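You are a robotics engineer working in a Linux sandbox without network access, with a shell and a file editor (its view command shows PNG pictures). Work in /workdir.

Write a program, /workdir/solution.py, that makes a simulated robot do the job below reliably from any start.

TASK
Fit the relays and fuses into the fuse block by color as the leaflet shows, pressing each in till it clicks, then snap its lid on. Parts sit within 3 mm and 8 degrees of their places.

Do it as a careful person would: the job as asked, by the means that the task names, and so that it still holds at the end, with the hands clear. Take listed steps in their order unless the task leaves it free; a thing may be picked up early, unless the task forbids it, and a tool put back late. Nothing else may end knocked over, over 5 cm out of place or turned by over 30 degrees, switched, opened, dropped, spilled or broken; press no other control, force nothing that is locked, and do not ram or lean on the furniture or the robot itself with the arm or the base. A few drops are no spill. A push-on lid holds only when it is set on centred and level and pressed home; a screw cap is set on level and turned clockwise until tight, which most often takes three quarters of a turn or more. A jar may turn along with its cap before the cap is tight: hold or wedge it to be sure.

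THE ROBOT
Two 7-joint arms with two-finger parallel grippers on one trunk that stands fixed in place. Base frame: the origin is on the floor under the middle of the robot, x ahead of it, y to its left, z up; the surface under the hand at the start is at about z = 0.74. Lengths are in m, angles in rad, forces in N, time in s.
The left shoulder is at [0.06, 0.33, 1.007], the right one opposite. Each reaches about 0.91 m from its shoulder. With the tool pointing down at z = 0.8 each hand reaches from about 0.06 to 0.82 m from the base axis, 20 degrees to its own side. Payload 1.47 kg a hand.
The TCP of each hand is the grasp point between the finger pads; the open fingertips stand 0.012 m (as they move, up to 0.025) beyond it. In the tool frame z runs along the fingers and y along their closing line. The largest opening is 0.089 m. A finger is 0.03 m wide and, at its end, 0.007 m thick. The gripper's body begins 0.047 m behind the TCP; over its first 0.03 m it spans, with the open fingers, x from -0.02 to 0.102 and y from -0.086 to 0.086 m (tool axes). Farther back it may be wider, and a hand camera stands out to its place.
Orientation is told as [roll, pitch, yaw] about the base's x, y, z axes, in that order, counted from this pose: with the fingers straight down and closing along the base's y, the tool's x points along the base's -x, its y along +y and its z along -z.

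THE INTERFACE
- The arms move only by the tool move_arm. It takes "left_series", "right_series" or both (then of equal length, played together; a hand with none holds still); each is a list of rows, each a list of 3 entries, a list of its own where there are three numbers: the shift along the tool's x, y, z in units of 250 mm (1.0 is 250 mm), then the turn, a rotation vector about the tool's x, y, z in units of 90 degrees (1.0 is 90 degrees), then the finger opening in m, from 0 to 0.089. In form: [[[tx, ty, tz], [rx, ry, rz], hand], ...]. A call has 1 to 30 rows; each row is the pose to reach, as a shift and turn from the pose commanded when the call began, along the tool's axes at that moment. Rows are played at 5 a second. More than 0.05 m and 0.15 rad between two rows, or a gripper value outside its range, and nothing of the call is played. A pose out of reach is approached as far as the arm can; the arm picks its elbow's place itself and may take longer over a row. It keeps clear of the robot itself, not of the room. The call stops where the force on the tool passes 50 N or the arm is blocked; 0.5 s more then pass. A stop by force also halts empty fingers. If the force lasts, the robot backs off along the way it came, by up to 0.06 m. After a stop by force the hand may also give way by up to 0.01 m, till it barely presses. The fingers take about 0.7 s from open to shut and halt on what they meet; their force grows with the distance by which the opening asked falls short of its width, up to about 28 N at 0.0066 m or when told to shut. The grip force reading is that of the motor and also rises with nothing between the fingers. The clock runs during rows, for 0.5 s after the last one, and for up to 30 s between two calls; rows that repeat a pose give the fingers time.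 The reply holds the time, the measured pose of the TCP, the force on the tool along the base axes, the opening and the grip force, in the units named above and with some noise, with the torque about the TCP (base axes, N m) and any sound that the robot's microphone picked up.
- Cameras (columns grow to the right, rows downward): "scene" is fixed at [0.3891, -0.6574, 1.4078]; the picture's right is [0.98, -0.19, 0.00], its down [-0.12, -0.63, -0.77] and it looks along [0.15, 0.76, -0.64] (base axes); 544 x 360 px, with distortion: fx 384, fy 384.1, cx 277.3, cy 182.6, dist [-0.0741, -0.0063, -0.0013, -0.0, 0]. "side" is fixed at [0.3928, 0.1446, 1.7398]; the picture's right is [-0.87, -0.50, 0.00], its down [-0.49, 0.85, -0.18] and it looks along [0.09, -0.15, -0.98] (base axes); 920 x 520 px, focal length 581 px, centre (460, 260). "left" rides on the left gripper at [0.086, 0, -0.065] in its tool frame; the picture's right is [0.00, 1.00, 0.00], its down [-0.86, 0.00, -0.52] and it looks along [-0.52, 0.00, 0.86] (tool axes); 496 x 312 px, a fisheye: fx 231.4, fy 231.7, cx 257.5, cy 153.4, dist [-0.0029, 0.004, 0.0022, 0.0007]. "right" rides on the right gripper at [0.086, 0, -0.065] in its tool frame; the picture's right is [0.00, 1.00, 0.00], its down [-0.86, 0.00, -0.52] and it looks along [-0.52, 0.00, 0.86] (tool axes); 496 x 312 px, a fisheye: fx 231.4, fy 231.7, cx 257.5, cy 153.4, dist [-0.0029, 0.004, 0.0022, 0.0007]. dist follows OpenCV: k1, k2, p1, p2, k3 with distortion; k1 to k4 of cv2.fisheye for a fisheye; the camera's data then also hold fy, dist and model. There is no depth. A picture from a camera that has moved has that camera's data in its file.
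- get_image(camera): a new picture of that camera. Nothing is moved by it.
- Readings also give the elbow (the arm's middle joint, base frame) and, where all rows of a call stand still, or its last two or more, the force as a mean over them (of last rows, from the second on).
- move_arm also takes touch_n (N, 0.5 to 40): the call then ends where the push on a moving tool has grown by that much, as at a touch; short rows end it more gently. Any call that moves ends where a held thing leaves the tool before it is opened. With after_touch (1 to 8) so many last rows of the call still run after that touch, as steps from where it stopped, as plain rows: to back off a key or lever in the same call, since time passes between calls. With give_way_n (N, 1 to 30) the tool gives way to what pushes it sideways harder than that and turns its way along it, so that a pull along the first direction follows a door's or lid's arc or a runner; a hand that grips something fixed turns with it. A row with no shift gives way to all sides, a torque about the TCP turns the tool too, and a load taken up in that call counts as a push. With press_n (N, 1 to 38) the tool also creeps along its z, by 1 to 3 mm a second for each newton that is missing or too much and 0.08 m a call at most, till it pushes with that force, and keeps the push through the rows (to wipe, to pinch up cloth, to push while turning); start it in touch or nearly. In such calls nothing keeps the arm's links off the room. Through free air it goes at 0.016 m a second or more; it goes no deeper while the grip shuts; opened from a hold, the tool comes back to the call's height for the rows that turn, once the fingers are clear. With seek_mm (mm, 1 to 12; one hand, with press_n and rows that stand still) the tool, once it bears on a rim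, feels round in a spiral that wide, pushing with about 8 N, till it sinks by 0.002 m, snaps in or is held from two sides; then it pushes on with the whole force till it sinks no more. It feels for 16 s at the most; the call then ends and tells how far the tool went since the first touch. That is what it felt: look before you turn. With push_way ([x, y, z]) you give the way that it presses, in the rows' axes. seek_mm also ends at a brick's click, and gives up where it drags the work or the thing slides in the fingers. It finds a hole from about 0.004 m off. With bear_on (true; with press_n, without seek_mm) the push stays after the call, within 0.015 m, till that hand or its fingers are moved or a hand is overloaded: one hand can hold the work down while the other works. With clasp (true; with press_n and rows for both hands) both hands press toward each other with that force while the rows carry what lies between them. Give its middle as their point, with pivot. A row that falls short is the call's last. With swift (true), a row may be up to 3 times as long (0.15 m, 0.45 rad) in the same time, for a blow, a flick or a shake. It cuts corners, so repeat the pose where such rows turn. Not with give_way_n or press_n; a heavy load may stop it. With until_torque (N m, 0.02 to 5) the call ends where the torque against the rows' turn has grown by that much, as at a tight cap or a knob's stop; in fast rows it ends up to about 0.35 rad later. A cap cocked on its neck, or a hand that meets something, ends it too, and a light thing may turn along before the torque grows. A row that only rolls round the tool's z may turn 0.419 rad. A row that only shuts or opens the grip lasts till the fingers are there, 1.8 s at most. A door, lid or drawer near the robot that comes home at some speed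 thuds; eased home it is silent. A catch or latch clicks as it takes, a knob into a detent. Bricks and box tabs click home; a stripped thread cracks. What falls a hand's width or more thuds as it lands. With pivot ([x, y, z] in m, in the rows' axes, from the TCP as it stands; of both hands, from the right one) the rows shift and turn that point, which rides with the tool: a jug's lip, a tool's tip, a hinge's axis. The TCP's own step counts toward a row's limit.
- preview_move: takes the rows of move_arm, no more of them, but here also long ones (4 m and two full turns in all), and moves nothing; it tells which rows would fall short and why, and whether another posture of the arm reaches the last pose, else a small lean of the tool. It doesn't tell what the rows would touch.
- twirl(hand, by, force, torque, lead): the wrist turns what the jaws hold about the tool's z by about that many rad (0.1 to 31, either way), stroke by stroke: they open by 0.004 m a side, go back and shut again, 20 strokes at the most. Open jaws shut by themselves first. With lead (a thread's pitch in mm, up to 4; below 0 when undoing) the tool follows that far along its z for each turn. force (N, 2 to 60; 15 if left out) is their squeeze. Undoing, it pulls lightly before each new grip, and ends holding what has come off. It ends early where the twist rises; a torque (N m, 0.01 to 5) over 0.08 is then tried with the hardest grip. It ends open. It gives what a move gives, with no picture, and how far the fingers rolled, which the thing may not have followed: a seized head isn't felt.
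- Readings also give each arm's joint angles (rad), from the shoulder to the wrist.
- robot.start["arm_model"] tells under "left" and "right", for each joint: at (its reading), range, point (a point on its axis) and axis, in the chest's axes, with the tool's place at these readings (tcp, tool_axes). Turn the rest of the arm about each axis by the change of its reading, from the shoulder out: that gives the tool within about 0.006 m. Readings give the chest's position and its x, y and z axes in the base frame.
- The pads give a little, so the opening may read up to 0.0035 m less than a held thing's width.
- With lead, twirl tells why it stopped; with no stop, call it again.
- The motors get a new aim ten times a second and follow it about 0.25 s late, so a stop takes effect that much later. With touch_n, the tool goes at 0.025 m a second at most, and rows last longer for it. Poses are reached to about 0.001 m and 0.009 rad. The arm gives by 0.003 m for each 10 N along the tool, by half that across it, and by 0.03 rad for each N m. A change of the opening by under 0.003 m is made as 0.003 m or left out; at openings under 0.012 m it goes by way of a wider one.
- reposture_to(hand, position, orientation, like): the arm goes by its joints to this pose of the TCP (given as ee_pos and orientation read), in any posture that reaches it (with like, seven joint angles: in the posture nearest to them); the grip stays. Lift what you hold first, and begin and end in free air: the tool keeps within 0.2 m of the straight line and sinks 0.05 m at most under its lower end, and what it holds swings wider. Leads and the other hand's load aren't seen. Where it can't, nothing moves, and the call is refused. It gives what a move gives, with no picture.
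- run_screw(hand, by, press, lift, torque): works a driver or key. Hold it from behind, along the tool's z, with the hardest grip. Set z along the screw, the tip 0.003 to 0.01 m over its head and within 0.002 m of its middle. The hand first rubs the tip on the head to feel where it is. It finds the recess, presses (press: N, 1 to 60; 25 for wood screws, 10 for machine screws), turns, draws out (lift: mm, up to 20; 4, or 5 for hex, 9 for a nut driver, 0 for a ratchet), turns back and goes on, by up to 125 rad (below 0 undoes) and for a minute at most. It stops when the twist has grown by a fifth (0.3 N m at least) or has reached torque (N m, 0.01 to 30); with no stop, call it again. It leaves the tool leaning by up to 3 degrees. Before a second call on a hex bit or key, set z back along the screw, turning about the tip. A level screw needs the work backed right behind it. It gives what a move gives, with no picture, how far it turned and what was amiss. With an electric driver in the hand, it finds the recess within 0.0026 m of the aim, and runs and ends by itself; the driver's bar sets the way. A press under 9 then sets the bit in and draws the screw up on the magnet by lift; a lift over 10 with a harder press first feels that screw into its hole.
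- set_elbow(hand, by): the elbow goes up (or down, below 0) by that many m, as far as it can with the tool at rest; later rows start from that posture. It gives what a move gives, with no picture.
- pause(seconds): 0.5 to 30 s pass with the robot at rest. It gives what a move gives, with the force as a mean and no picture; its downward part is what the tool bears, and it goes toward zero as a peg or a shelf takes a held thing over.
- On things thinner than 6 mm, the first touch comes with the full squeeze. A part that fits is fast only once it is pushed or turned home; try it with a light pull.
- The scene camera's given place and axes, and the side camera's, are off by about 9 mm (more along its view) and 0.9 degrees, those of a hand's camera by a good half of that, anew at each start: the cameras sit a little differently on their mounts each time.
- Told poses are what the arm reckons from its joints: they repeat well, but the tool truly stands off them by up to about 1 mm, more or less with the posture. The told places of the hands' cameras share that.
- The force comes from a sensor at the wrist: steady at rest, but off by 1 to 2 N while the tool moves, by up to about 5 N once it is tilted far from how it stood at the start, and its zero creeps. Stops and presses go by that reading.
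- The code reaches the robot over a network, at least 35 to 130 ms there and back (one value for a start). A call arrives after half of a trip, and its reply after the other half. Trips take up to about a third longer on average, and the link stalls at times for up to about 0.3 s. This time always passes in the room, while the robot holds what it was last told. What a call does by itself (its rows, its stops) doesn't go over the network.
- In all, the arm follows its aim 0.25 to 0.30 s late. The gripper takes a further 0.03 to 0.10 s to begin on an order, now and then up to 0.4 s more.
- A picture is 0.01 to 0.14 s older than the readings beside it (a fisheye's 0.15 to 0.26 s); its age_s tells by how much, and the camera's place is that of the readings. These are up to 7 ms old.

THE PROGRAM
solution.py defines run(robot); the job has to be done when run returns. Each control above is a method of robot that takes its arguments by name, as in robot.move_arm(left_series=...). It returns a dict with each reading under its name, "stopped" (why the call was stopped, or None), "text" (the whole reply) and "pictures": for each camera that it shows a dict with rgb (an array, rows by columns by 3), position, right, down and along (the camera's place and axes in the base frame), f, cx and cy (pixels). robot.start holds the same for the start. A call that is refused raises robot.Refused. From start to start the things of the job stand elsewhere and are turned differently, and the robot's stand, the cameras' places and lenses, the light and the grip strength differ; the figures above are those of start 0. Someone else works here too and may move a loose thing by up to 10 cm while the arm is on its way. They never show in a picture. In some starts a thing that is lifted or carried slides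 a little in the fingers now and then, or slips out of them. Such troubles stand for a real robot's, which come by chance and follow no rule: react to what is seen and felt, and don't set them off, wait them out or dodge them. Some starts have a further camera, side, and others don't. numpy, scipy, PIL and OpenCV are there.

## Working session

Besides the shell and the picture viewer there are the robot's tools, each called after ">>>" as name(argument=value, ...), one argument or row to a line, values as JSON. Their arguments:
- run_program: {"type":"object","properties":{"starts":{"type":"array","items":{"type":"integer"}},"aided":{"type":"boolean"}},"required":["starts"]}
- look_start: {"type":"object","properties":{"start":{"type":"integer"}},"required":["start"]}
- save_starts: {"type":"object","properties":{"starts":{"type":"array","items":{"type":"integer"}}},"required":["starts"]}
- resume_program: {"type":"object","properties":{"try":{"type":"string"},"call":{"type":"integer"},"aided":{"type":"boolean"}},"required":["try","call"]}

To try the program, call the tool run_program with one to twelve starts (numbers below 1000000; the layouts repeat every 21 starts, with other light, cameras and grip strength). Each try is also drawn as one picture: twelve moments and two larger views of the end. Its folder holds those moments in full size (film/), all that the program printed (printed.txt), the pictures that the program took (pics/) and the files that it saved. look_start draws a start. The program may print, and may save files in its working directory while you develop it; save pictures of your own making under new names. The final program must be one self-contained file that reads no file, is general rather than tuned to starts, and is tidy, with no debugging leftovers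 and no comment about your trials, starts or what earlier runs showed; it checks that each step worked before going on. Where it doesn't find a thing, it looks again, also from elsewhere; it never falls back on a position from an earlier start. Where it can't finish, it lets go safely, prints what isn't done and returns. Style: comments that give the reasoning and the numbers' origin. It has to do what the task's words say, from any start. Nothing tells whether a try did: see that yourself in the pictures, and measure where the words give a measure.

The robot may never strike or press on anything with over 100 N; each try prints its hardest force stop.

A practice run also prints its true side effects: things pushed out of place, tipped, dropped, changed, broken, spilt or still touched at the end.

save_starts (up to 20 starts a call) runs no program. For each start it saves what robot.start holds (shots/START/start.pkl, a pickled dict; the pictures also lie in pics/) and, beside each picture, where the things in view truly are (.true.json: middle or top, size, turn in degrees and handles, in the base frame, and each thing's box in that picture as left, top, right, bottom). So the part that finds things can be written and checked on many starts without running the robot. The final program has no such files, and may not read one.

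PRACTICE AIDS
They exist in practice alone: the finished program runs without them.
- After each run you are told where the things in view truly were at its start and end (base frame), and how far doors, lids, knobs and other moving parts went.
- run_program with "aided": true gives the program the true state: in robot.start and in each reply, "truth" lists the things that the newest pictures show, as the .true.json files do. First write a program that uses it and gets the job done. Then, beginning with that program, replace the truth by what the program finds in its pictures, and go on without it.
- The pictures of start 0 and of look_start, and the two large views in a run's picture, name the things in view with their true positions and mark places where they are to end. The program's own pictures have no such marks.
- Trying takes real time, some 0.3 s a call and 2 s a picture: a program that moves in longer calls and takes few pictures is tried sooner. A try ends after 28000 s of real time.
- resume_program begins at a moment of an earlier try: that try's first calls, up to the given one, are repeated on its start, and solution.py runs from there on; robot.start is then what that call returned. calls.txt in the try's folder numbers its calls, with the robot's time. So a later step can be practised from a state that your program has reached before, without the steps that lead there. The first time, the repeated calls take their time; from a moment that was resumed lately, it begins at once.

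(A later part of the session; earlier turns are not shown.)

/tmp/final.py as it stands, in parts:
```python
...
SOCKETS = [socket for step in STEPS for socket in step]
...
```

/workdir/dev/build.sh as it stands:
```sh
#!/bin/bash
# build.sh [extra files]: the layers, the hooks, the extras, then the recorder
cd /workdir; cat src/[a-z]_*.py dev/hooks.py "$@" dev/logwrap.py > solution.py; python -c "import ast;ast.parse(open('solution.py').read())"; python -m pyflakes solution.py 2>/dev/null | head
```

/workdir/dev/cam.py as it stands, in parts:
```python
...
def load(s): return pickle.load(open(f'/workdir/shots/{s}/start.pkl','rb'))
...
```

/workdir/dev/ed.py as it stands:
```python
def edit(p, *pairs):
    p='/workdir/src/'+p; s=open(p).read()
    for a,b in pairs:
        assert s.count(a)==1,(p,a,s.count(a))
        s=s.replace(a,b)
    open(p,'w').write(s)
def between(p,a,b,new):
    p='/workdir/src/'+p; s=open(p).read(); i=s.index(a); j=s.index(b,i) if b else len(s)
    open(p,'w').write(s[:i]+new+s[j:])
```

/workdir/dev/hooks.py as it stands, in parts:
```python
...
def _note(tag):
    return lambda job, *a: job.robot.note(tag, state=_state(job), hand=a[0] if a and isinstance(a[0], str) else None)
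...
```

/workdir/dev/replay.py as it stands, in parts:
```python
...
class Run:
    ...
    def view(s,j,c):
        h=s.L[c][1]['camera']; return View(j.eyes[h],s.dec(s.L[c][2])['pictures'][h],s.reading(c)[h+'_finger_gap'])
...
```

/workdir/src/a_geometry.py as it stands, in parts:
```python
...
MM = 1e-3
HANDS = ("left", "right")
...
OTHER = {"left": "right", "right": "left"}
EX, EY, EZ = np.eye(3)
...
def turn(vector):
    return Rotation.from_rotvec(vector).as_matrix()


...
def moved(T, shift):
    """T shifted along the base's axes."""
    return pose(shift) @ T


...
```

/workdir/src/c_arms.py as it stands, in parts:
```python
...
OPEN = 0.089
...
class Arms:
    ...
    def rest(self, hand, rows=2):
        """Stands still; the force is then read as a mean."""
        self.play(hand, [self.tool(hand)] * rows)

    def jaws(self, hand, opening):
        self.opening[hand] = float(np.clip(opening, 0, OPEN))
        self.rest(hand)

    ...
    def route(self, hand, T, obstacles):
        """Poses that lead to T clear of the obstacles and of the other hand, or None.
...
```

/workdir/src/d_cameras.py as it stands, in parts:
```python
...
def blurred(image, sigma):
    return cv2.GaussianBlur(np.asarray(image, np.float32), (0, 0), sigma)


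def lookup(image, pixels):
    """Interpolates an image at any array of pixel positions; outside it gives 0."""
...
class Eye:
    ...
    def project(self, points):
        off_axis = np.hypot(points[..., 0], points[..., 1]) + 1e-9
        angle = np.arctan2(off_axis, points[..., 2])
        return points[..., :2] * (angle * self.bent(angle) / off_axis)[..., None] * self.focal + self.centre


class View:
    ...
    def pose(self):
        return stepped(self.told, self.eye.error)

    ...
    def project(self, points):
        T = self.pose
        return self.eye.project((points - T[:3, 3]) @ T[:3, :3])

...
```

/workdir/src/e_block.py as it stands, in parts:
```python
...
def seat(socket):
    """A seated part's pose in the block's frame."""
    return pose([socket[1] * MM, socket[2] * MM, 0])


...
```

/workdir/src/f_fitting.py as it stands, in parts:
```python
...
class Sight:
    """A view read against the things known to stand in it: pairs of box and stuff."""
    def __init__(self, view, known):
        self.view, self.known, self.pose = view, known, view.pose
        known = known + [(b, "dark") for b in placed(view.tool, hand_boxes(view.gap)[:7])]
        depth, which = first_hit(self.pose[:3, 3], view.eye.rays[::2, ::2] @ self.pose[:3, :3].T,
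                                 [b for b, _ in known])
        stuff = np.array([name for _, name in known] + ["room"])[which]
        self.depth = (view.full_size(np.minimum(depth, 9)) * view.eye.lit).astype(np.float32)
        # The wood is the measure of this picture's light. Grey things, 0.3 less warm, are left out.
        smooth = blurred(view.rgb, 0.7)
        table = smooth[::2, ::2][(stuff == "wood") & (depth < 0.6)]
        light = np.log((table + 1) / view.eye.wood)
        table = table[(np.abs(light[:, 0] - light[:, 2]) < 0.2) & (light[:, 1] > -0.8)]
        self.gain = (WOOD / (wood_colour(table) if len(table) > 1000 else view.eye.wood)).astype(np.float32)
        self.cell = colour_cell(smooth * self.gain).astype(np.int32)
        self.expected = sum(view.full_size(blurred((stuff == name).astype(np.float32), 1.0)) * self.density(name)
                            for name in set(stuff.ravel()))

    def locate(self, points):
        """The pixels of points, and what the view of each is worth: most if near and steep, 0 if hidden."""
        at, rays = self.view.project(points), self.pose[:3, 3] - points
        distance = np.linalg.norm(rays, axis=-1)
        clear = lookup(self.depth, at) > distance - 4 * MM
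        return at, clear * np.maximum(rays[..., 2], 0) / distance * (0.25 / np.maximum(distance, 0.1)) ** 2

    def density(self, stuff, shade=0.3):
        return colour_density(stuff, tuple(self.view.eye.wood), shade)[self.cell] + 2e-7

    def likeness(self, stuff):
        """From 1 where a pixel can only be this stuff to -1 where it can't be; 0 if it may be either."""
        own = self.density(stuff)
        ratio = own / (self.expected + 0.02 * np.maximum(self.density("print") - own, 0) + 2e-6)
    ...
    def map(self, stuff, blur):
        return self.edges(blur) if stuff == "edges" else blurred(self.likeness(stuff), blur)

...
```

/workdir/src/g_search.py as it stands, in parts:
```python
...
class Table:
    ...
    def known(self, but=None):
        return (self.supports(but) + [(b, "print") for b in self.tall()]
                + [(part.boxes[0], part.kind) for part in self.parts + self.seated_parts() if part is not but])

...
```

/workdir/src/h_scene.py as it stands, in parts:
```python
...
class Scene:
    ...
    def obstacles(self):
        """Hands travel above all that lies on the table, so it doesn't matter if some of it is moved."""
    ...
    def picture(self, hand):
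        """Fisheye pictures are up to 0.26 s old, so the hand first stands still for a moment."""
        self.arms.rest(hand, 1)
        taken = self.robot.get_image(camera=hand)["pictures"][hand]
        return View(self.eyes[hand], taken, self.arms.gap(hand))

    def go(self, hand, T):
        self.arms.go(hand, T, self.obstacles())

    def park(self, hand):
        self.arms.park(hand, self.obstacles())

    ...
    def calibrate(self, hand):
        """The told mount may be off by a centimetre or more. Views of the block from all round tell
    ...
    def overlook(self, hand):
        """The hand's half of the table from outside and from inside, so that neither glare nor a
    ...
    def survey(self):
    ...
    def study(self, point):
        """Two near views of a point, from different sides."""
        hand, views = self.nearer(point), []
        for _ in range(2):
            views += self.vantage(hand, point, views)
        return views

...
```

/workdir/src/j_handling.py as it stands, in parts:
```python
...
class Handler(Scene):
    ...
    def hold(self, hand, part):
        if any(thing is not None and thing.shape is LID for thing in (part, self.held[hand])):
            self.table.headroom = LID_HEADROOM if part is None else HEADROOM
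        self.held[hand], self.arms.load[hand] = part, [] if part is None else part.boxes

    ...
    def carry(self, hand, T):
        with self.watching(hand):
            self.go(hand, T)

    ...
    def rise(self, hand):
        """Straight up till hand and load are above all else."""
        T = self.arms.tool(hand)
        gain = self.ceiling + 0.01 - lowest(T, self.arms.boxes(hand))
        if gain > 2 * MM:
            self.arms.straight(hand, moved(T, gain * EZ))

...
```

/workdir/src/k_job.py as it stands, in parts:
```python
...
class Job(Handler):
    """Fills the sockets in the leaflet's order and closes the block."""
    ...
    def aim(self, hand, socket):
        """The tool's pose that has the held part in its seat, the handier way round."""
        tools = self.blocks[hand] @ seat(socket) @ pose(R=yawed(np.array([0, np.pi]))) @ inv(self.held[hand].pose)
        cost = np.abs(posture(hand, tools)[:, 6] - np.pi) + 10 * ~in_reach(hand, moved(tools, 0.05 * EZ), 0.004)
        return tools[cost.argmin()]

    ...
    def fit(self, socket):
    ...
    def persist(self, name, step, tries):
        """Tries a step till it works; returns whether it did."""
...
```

View /tmp/m.png

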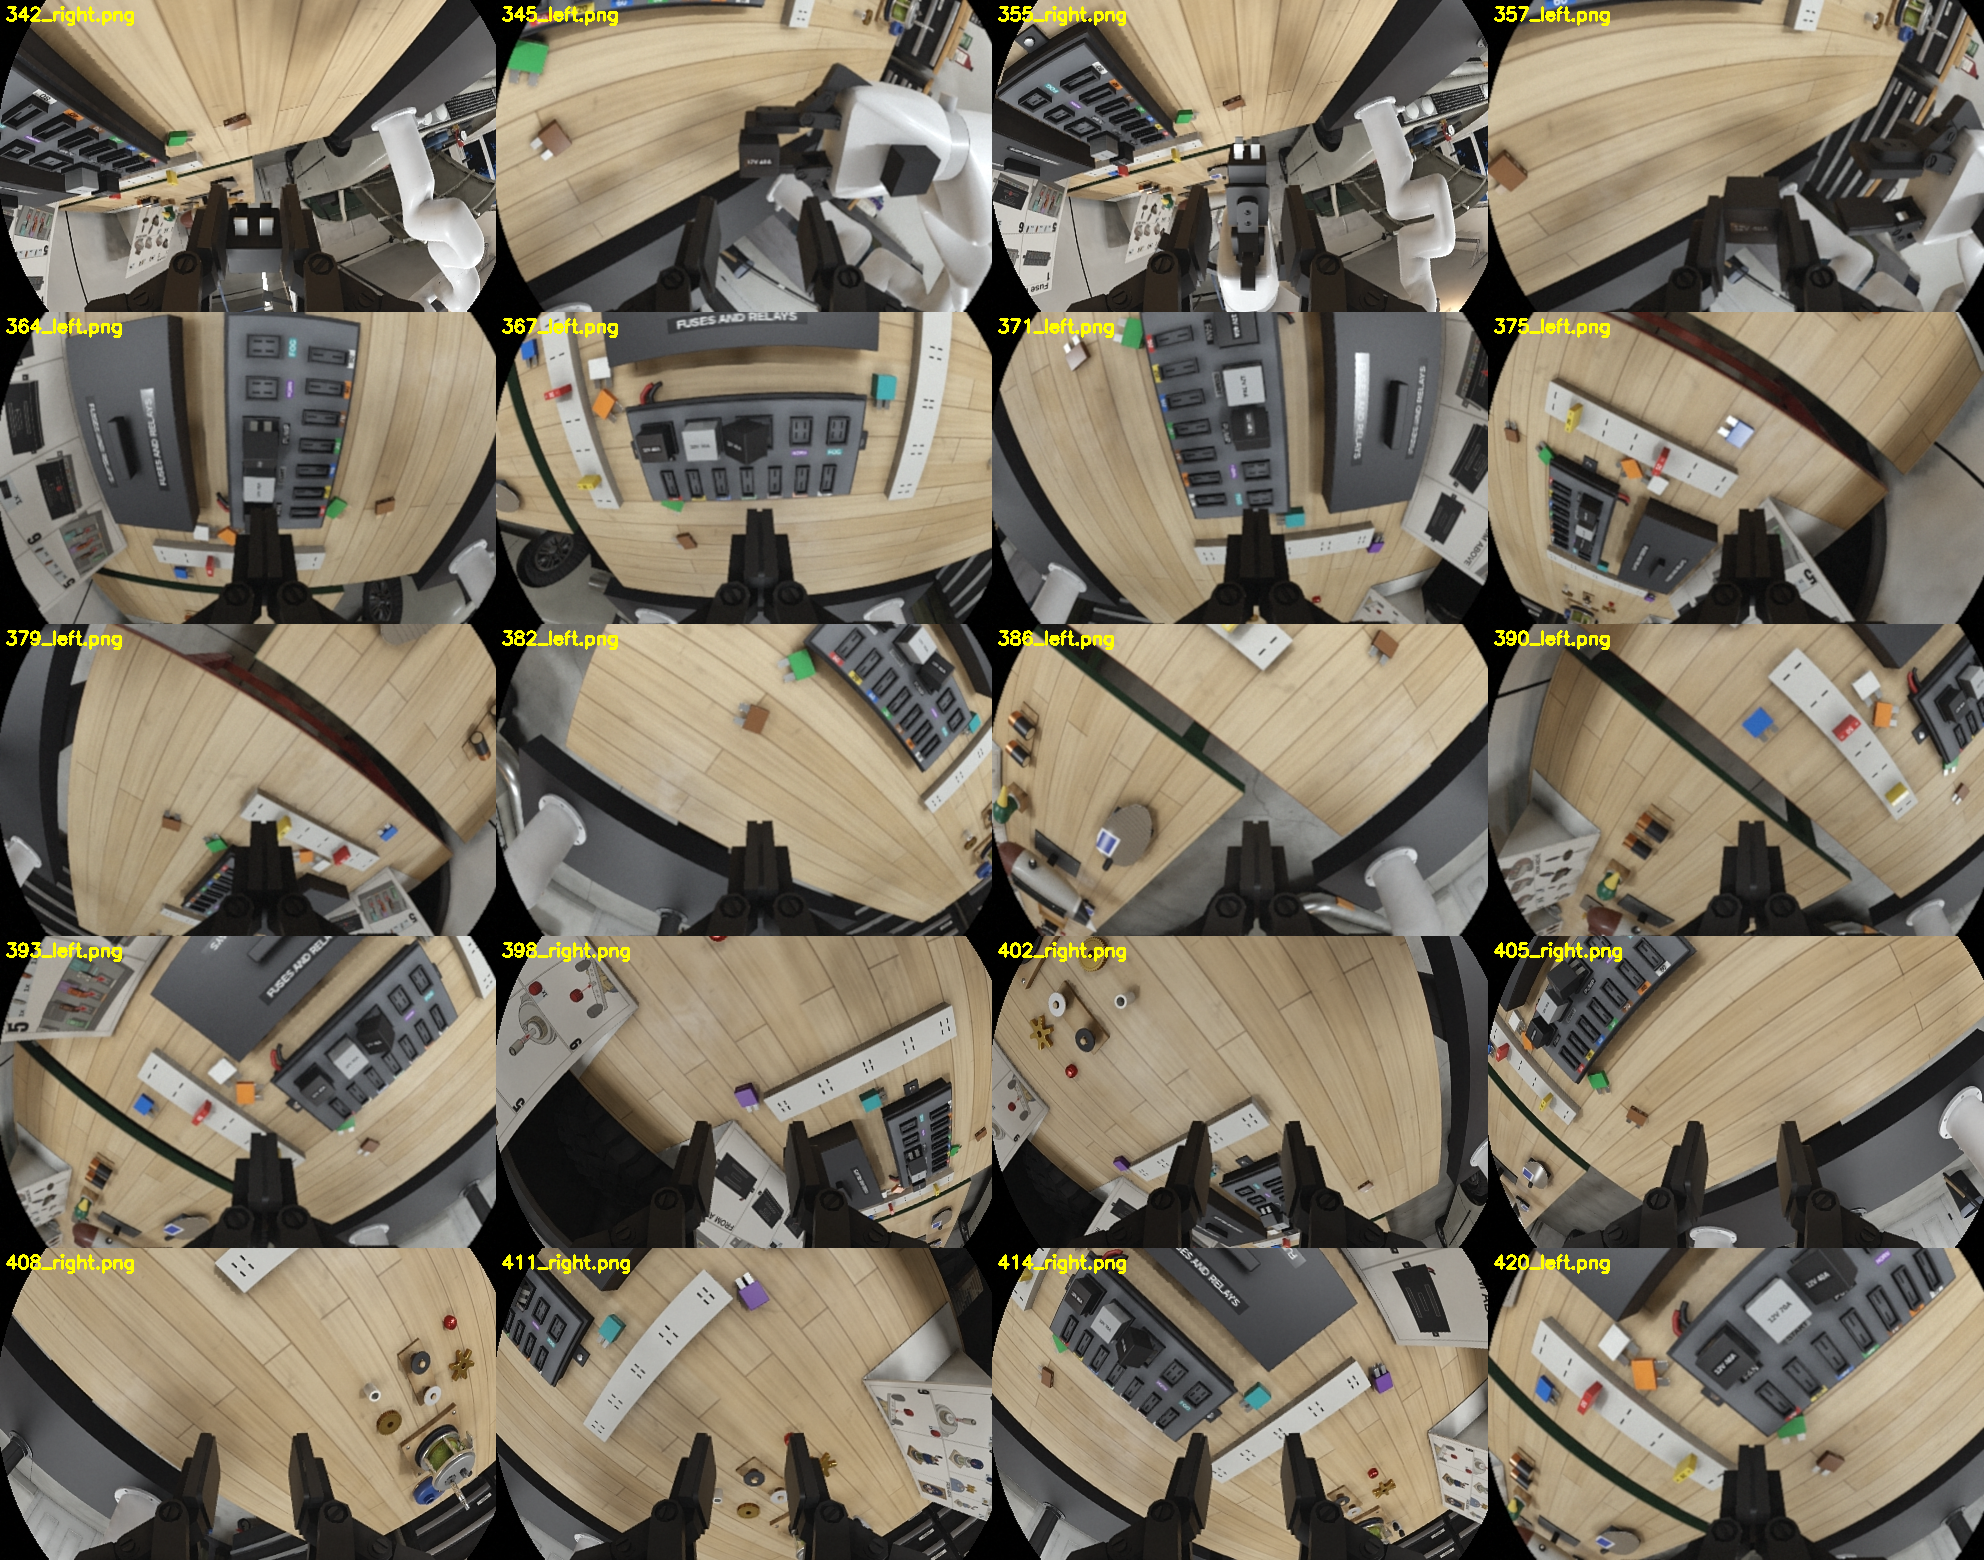

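```bash
cd /workdir && cat dev/frompics.py dev/t_tumble.py; sed -n 1,75p src/e_block.py; sed -n 40,84p src/d_cameras.py; ls /tmp/*.py; cat dev/logwrap.py
```

```text
from replay import *
def picture(f):
    d=json.load(open(f.replace('.png','.json'))); d['rgb']=cv2.imread(f)[...,::-1].copy(); return d
def pics(run,hand): return [picture(f) for f in sorted(glob.glob(f'/workdir/runs/{run}/pics/*_{hand}.png'),key=lambda f:int(f.split('/')[-1].split('_')[0]))]
from replay import *
def tumbled(sights, kind, point):
    shape, rng = KINDS[kind][0], np.random.default_rng(0)
    outline = OUTLINES[shape]
    poses = pose(point + rng.uniform(-7, 7, (3000, 3)) * MM, Rotation.from_quat(rng.normal(size=(3000, 4))).as_matrix()) @ inv(shape.body[0])
    order = np.argsort(-outline.score(sights[:4], kind, poses, 3.0))
    fits = [(0, T) for T in poses[order[:12]]]
    for keep, blur, size in ((12, 2.5, 1.0), (4, 1.5, 0.5), (2, 1.0, 0.25)):
        fits = sorted([outline.refine(sights, kind, T, np.eye(3), size * np.repeat([3 * MM, 0.2], 3), blur, rounds=5) for _, T in fits[:keep]], key=lambda f: -f[0])
        print([round(f[0],2) for f in fits])
    return Part(kind, fits[0][1], fits[0][0])
R=Run('032_start47'); j=R.job(118); t=j.table
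ims=[]
for shots in ([121,125,129],[187,190],[134,137,140,143,146,149,153,156,159,163,167,170]):
    views=[R.view(j,c) for c in shots]; pt=np.array([.56,.015,.795])
    S=clearest(t.sights(views),pt,6)
    t0=time.time(); p0=fit_part(S,'grey',pt,t.rests()); t1=time.time(); p=tumbled(S,'grey',p0.centre)
    print('%.2f'%p0.score,p0.centre,'%.2f'%p.score,(p.pose@p.shape.hull[0])[:3,3],np.degrees(np.arccos(p.pose[2,2])),p.bottom,gaps(p.boxes,[b for b,_ in t.rests()]).min(0)*1e3,t1-t0,time.time()-t1)
    for s in S[:3]:
        im=draw(s.view,p.boxes,k=3); u,v=(s.view.project(p.centre[None])[0]*3).astype(int); ims.append(cv2.copyMakeBorder(im,150,150,150,150,0)[v:v+300,u:u+300])
sheet(ims,4)


# ---------------------------------------------------------------- finding the block
# The block's top is compared with a drawing of it. Its sockets also serve to calibrate the cameras.

FACES = ((0, 1, 3, 2), (4, 5, 7, 6), (0, 1, 5, 4), (2, 3, 7, 6), (0, 2, 6, 4), (1, 3, 7, 5))
NORMALS = np.array([-EX, EX, -EY, EY, -EZ, EZ])


def seat(socket):
    """A seated part's pose in the block's frame."""
    return pose([socket[1] * MM, socket[2] * MM, 0])


def draw_block(eye, xs, ys):
    """The block as it appears on the plane of its top from the point eye (block frame)."""
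    fine = 3
    canvas = np.full((len(xs) * fine, len(ys) * fine, 3), (190, 160, 120), np.uint8)
    flat = [(box((-59, 59), (-119, 119), (-9, -6)), (45, 45, 47)), (BLOCK_BODY, (50, 50, 52)),
            (box((-53.5, 53.5), (-113.5, 113.5), (0, 0)), (80, 80, 84))]
    raised = []
    for socket in SOCKETS:
        shape, colour = KINDS[socket[0]]
        S, (a, b, _) = seat(socket), shape.size / MM / 2 + COLLAR_PLAY
        label = {FUSE: ((-25, -18), (-8.2, 8.2)), BIG_RELAY: ((-27, -21), (-10.7, 10.7)),
                 SMALL_RELAY: ((-27, -21), (-7.8, 7.8))}[shape]
        flat.append((placed(S, [box(*label, (0, 0))])[0], colour))
        flat += [((S @ pose(B[:3, 3] * (1, 1, 0)), (half + 0.4 * MM) * (1, 1, 0)), (28, 28, 28))
                 for B, half in shape.blades]
        A, B, height = a + COLLAR_WALL, b + COLLAR_WALL, (0, COLLAR_HEIGHT)
        for s in (-1, 1):
            raised += [(wall, (58, 58, 60)) for wall in placed(S, [
                box((s * a, s * A), (-B, B), height), box((-a, a), (s * b, s * B), height)])]
    raised.sort(key=lambda item: -np.linalg.norm(item[0][0][:3, 3] - eye))
    for b, colour in flat + raised:
        points = corners(b)
        on_plane = (eye + (points - eye) * eye[2] / (eye[2] - points[:, 2:]))[:, :2]
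        pixels = ((on_plane - (xs[0], ys[0])) / (xs[1] - xs[0]) + 0.5) * fine - 0.5
        for face, normal in zip(FACES, NORMALS):
            if normal @ (eye - points[face[0]]) > 0 and (normal[2] or b[1][2]):
                shade = 1.0 if normal[2] else 0.45      # the light comes from above
                cv2.fillConvexPoly(canvas, np.round(pixels[list(face), ::-1] * 16).astype(np.int32),
                                   [c * shade for c in colour], shift=4)
    return cv2.resize(canvas, (len(ys), len(xs)), interpolation=cv2.INTER_AREA).astype(np.float32)


def pattern(rgb, fine, coarse):
    """Local contrast in brightness and two colour differences, whatever the light."""
    r, g, b = np.moveaxis(np.log(blurred(rgb, fine) + 8), -1, 0)
    channels = np.dstack([(r + g + b) / 3, r - g, b - (r + g) / 2])
    return np.tanh((channels - blurred(channels, coarse)) / 0.4)


def search_block(view, height):
    """Tries every place and turn of the block in one view. Returns (likeness, pose)."""
    step = 2 * MM
    xs, ys = np.arange(-27, 28) * step, np.arange(-56, 57) * step
    template = pattern(draw_block(10 * EZ, xs, ys), 0.8, 3)
    T = view.pose
    centre = T[:3, 3] + T[:3, 2] * (height - T[2, 3]) / min(T[2, 2], -0.5)
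    centre[2] = height
    wide = np.arange(-200, 201) * step
    seen = pattern(view.rectified(view.rgb, pose(centre), wide, wide), 0.5, 3)
    seen *= (view.rectified(view.free(), pose(centre), wide, wide) > 0.5)[..., None]
    seen += np.random.default_rng(0).normal(0, 0.02, seen.shape).astype(np.float32)
    best = (-1.0, None)
    for angle in np.arange(0, 360, 3):
        turned = cv2.warpAffine(seen, cv2.getRotationMatrix2D((200, 200), -float(angle), 1), (401, 401),
                                borderMode=cv2.BORDER_REFLECT)
        _, likeness, _, (j, i) = cv2.minMaxLoc(cv2.matchTemplate(turned, template, cv2.TM_CCOEFF_NORMED))
        if likeness > best[0]:
            best = (likeness, pose(centre, yawed(np.radians(angle))) @ pose([wide[i + 27], wide[j + 56], 0]))
    return best


    def mount(self):
        return stepped(self.told_mount, self.error)

    def bent(self, angle):
        return np.polyval(self.dist, angle * angle)

    def project(self, points):
        off_axis = np.hypot(points[..., 0], points[..., 1]) + 1e-9
        angle = np.arctan2(off_axis, points[..., 2])
        return points[..., :2] * (angle * self.bent(angle) / off_axis)[..., None] * self.focal + self.centre


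class View:
    """A picture, with where it was taken from."""

    def __init__(self, eye, picture, gap):
        self.eye, self.gap, self.told = eye, gap, told_pose(picture)
        self.rgb = picture["rgb"]

    @property
    def pose(self):
        return stepped(self.told, self.eye.error)

    @property
    def tool(self):
        return self.told @ inv(self.eye.told_mount)

    def free(self):
        """The pixels that the lens lights and the fingers don't hide."""
        mount = self.eye.mount
        fingers = first_hit(mount[:3, 3], self.eye.rays[::2, ::2] @ mount[:3, :3].T,
                            grown(hand_boxes(self.gap)[:7], 2 * MM))[1] >= 0
        return self.eye.lit & ~self.full_size(fingers)

    def full_size(self, half):
        return half.repeat(2, 0).repeat(2, 1)[:self.rgb.shape[0], :self.rgb.shape[1]]

    def project(self, points):
        T = self.pose
        return self.eye.project((points - T[:3, 3]) @ T[:3, :3])

    def rectified(self, image, T, xs, ys):
        """The image laid on the plane z = 0 of T, with rows along xs and columns along ys."""
        grid = np.stack(np.meshgrid(xs, ys, 0.0, indexing="ij"), -1)[:, :, 0]
        return lookup(image.astype(np.float32), self.project(apply(T, grid)))
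/tmp/a.py
/tmp/body.py
/tmp/e.py
/tmp/e1.py
/tmp/e2.py
/tmp/e3.py
/tmp/e4.py
/tmp/e5.py
/tmp/exp.py
/tmp/final.py
/tmp/mem.py
/tmp/q.py
/tmp/resume.py
/tmp/t.py
/tmp/tl.py


import pickle as _pickle, time as _time, sys as _sys, io as _io, traceback as _tb
class _Logged:
    """Development only: records every call for replay."""
    def __init__(s, robot):
        s._r, s.start, s.Refused, s.log = robot, robot.start, robot.Refused, []
        s.log.append(('start', {}, s._pack(robot.start)))
    def _pack(s, r):
        r = dict(r)
        if 'pictures' in r:
            r['pictures'] = {c: dict(p, rgb=cv2.imencode('.png', p['rgb'])[1]) for c, p in r['pictures'].items()}
        return r
    def __getattr__(s, name):
        def call(**kw):
            try:
                r = getattr(s._r, name)(**kw)
            except s.Refused as e:
                s.log.append((name, kw, 'refused: %s' % e)); raise
            s.log.append((name, kw, s._pack(r)))
            return r
        return call
    def note(s, tag, **data):
        s.notes.append((len(s.log) - 1, tag, _pickle.dumps(data)))
_plain_run = run
def run(robot):
    r = _Logged(robot); r.notes = []
    out, real = open('debug.txt', 'w'), _sys.stdout
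    class Tee:
        fresh = True
        def write(s, text):
            if s.fresh and text: out.write('%4d ' % (len(r.log) - 1))
            s.fresh = text.endswith('\n'); out.write(text)
        def flush(s): pass
    _sys.stdout = Tee()
    try:
        _plain_run(r)
    except Exception:
        print('CRASH', _tb.format_exc())
    finally:
        _sys.stdout = real; out.close()
        _pickle.dump(r.log, open('log.pkl', 'wb')); _pickle.dump(r.notes, open('notes.pkl', 'wb'))
        lines = [l[:110] for l in open('debug.txt').read().splitlines() if 'TROUBLE' in l or 'CRASH' in l or 'RESULT' in l]
        print('\n'.join(lines[:3] + lines[3:][-2:]))
```

```bash
cd /workdir && sed -n 6,17p src/h_scene.py; sed -n 86,134p src/h_scene.py; grep -n "def lookup" -A10 src/*.py | cut -d- -f3-; grep -n "def blurred" -A3 src/*.py| cut -d- -f3-; grep -n "    def go" -A32 src/c_arms.py | cut -d- -f2-; python - <<'E'
import pickle
L=pickle.load(open('/workdir/runs/047_start174/log.pkl','rb')); print(L[0][2]['truth'][0])
E
```

```text
class Scene:
    """The robot at its table, and the moves that serve to look at it."""

    def __init__(self, robot):
        self.robot, self.arms = robot, Arms(robot)
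        self.eyes = {h: Eye(robot.start["pictures"][h], self.arms.tool(h)) for h in HANDS}
        self.block, self.table, self.blocks, self.rounds = None, None, {}, 0

    @property
    def height(self):
        raise Trouble("the fuse block is nowhere to be seen")

    def calibrate(self, hand):
        """The told mount may be off by a centimetre or more. Views of the block from all round tell
        its error across the tool, leaning ones its error along it. Each arm keeps the block's place
        as it finds it, which takes up the millimetre by which the arm itself is off."""
        def spot(y):
            return apply(self.block, y * EY[None])[0]

        level, lean = np.zeros(3), 0.35
        stops = [(spot(0.05), 0.3, level, 0.19, 0.3), (spot(-0.04), 0.3, lean * EY, 0.19, 0.45),
                 (spot(0.02), 1.6, level, 0.19, 0.3), (spot(0), 2.4, -lean * SIDE[hand] * EX, 0.2, 0.4),
                 (spot(-0.06), 3.1, level, 0.18, 0.3), (spot(0.06), 3.1, level, 0.18, 0.3),
                 (spot(0), 3.1, -lean * EY, 0.19, 0.45), (spot(-0.02), 4.6, level, 0.19, 0.3)]
        views = self.tour(hand, stops)
        # 12 mm is under half the pitch of the fuses, so that no socket passes for the next one.
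        block, count, misfit = fit_block(views, self.block, (12, 12, 8, 6, 3, 2), calibrate=True)
        debug("calibrate", hand, len(views), count, "%.2f" % misfit, (block[:3, 3] * 1e3).round(1))
        if count < 50 or misfit > 0.8:
            self.eyes[hand].error = np.zeros(6)
            raise Trouble(f"the {hand} camera could not be calibrated")
        self.block = self.blocks[hand] = block
        self.eyes[hand].wood = bench_colour(views, block)
        return views

    def overlook(self, hand):
        """The hand's half of the table from outside and from inside, so that neither glare nor a
        tall thing hides a part in all pictures. Each new round takes other viewpoints."""
        twist, wider = ((0, 0), (0.7, 0.07), (-0.7, -0.05))[self.rounds % 3]
        stops = [(np.array([self.block[0, 3] + x, self.block[1, 3] + (y + wider) * SIDE[hand], self.height]),
                  yaw + twist, np.zeros(3), 0.27, 0.35)
                 for x, y, yaw in ((0.16, 0.22, 4.6), (-0.12, 0.22, 4.6), (-0.17, 0.02, 3.1),
                                   (-0.12, 0.22, 1.6), (0.16, 0.22, 1.6), (0.09, 0.03, 1.6))]
        return self.tour(hand, stops)

    def survey(self):
        self.find_block()
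        views = []
        for hand in HANDS:
            self.park(OTHER[hand])
            views += self.calibrate(hand) + self.overlook(hand)
        if apart(*self.blocks.values())[0] > 6 * MM:    # each arm is true to about 1 mm
            raise Trouble("the two cameras disagree about the block")
        self.block = moved(self.block, (self.blocks["left"] - self.blocks["right"])[:3, 3] / 2)
        self.table = Table(self.block)
        self.table.map(views)

    def vantage(self, hand, target, earlier):
        """Goes to a near viewpoint on the target that differs from the earlier views."""
src/d_cameras.py:13:def lookup(image, pixels):
    """Interpolates an image at any array of pixel positions; outside it gives 0."""
    flat = pixels.reshape(-1, 2).astype(np.float32)
    n = len(flat)
    flat = np.vstack([flat, np.zeros((1024 - n % 1024, 2), np.float32)]).reshape(-1, 1024, 2)
    values = cv2.remap(image, flat, None, cv2.INTER_LINEAR)
    return values.reshape((-1,) + image.shape[2:])[:n].reshape(pixels.shape[:-1] + image.shape[2:])


class Eye:
    """A hand's fisheye camera: its lens, its told mount and the error found in that mount."""
src/d_cameras.py:9:def blurred(image, sigma):
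    return cv2.GaussianBlur(np.asarray(image, np.float32), (0, 0), sigma)


214:    def go(self, hand, T, obstacles):
        """An arm that has wound itself up is straightened out on the way, unless it carries something."""
        self.travel(hand, T, obstacles)
        if not self.load[hand] and (self.swivel(hand) > 1.3 or apart(self.tool(hand), T)[0] > 0.01):
            self.park(hand, obstacles)
            self.travel(hand, T, obstacles)
        off, twist = apart(self.tool(hand), T)
        if off > 0.01 or twist > 0.08:
            raise Trouble(f"the {hand} hand fell short")
{'name': 'red fuse', 'centre': [0.633, 0.185, 0.762], 'size': [0.009, 0.029, 0.034], 'yaw': 0.0, 'tilt': 0, 'foot_top_z': [0.745, 0.779]}
```

```bash
cd /workdir && cp -r src /tmp/src_048 && python - <<'E'
import sys; sys.path.insert(0,'dev')
from ed import edit
edit('d_cameras.py',('''        self.rgb = picture["rgb"]
''','''        self.rgb = picture["rgb"]
        self.earlier = None     # a Sight from the same place, to be compared with
'''))
edit('f_fitting.py',('''                            for name in set(stuff.ravel()))
''','''                            for name in set(stuff.ravel()))
        if view.earlier is not None:
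            self.expected *= self.sameness(view.earlier)

    def sameness(self, earlier):
        """How much likelier an earlier sight makes each pixel: tenfold if it looks as it did, a tenth if it
        has changed for no known reason. That shows a part even against a thing of its own colour."""
        points = self.pose[:3, 3] + self.view.eye.rays @ self.pose[:3, :3].T * self.depth[..., None]
        at = earlier.view.project(points)
        alike = (self.depth > 0) & (np.abs(lookup(earlier.depth, at) - self.depth) < 8 * MM)
        now, then = (np.log(blurred(sight.view.rgb, 1.0).mean(-1) + 8) for sight in (self, earlier))
        change = now - lookup(then, at)
        change = blurred((change - np.median(change[alike])) ** 2, 1.0)
        return np.where(alike, 0.1 + 10 * np.exp(-change / (2 * 0.08 ** 2)), 1)
'''))
edit('h_scene.py',('''None, None, {}, 0
''','''None, None, {}, 0
        self.first_views, self.first_known = {}, []     # of the empty block, and what stood around it then
'''),
('''            views += self.calibrate(hand) + self.overlook(hand)
''','''            self.first_views[hand] = self.calibrate(hand)
            views += self.first_views[hand] + self.overlook(hand)
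'''),
('''        self.table.map(views)
''','''        self.table.map(views)
        self.first_known = self.table.known()

    def revisit(self, hand):
        """Views of the block from where it was first seen, each with what was seen then."""
        self.park(OTHER[hand])
        views = []
        for first in self.first_views[hand]:
            self.arms.opening[hand] = min(first.gap, OPEN)
            if self.arms.route(hand, first.tool, self.obstacles()) is not None:
                self.go(hand, first.tool)
                views.append(self.picture(hand))
                views[-1].earlier = Sight(first, self.first_known)
        return views
'''))
E
cat > /tmp/exp.py <<'E'
def run(robot):
    job = Job(robot); job.survey(); rng = np.random.default_rng(int(abs(robot.start["left_ee_pos"][0]) * 1e6)); out = []
    job.persist("grey", lambda: job.fit(SOCKETS[0]), 4)
    second = rng.random() < 0.5
    if second: job.persist("black", lambda: job.fit(SOCKETS[1]), 4)
    socket = SOCKETS[1 + second]
    def insert(hand, socket):
        job.park(OTHER[hand])
        T = moved(job.aim(hand, socket), 0.05 * EZ + rng.choice([0.1, 0.5, 1]) * rng.uniform([-0.05, -0.05, 0], [0.015, 0.01, 0]))
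        job.carry(hand, T @ pose(R=turn(rng.normal() * 0.1 * EY)))
        job.arms.jaws(hand, 0.06); job.hold(hand, None); job.arms.rest(hand, 5); job.rise(hand)
    job.insert = insert
    job.persist("black", lambda: job.fit(socket), 4)
    _note('dropped')(job)
    for h in HANDS:
        for v in job.revisit(h): out.append((h, v.told, v.rgb, v.gap, v.earlier.view.told, v.earlier.view.rgb, v.earlier.view.gap))
    _pickle.dump((out, job.first_known), open('revisit.pkl', 'wb'))
    tr = min([t for t in job._truth if 'black' in t['name'] and t['centre'][2] > 0.745 and np.linalg.norm(t['centre'] - (job.block @ seat(SOCKETS[1]))[:3, 3] - 0.007 * EZ) > 0.002 * second], key=lambda t: np.linalg.norm(t['centre'] - job.block[:3, 3]))
    _note('study')(job); job.study(np.array(tr['centre']))
    print('RESULT', second, tr)
E
dev/build.sh /tmp/exp.py; grep -n "opening" src/c_arms.py | head -20
```

```text
73:        self.opening = {hand: min(OPEN, robot.start[hand + "_finger_gap"]) for hand in HANDS}
114:                         float(self.opening[hand])])
130:    def jaws(self, hand, opening):
131:        self.opening[hand] = float(np.clip(opening, 0, OPEN))
```

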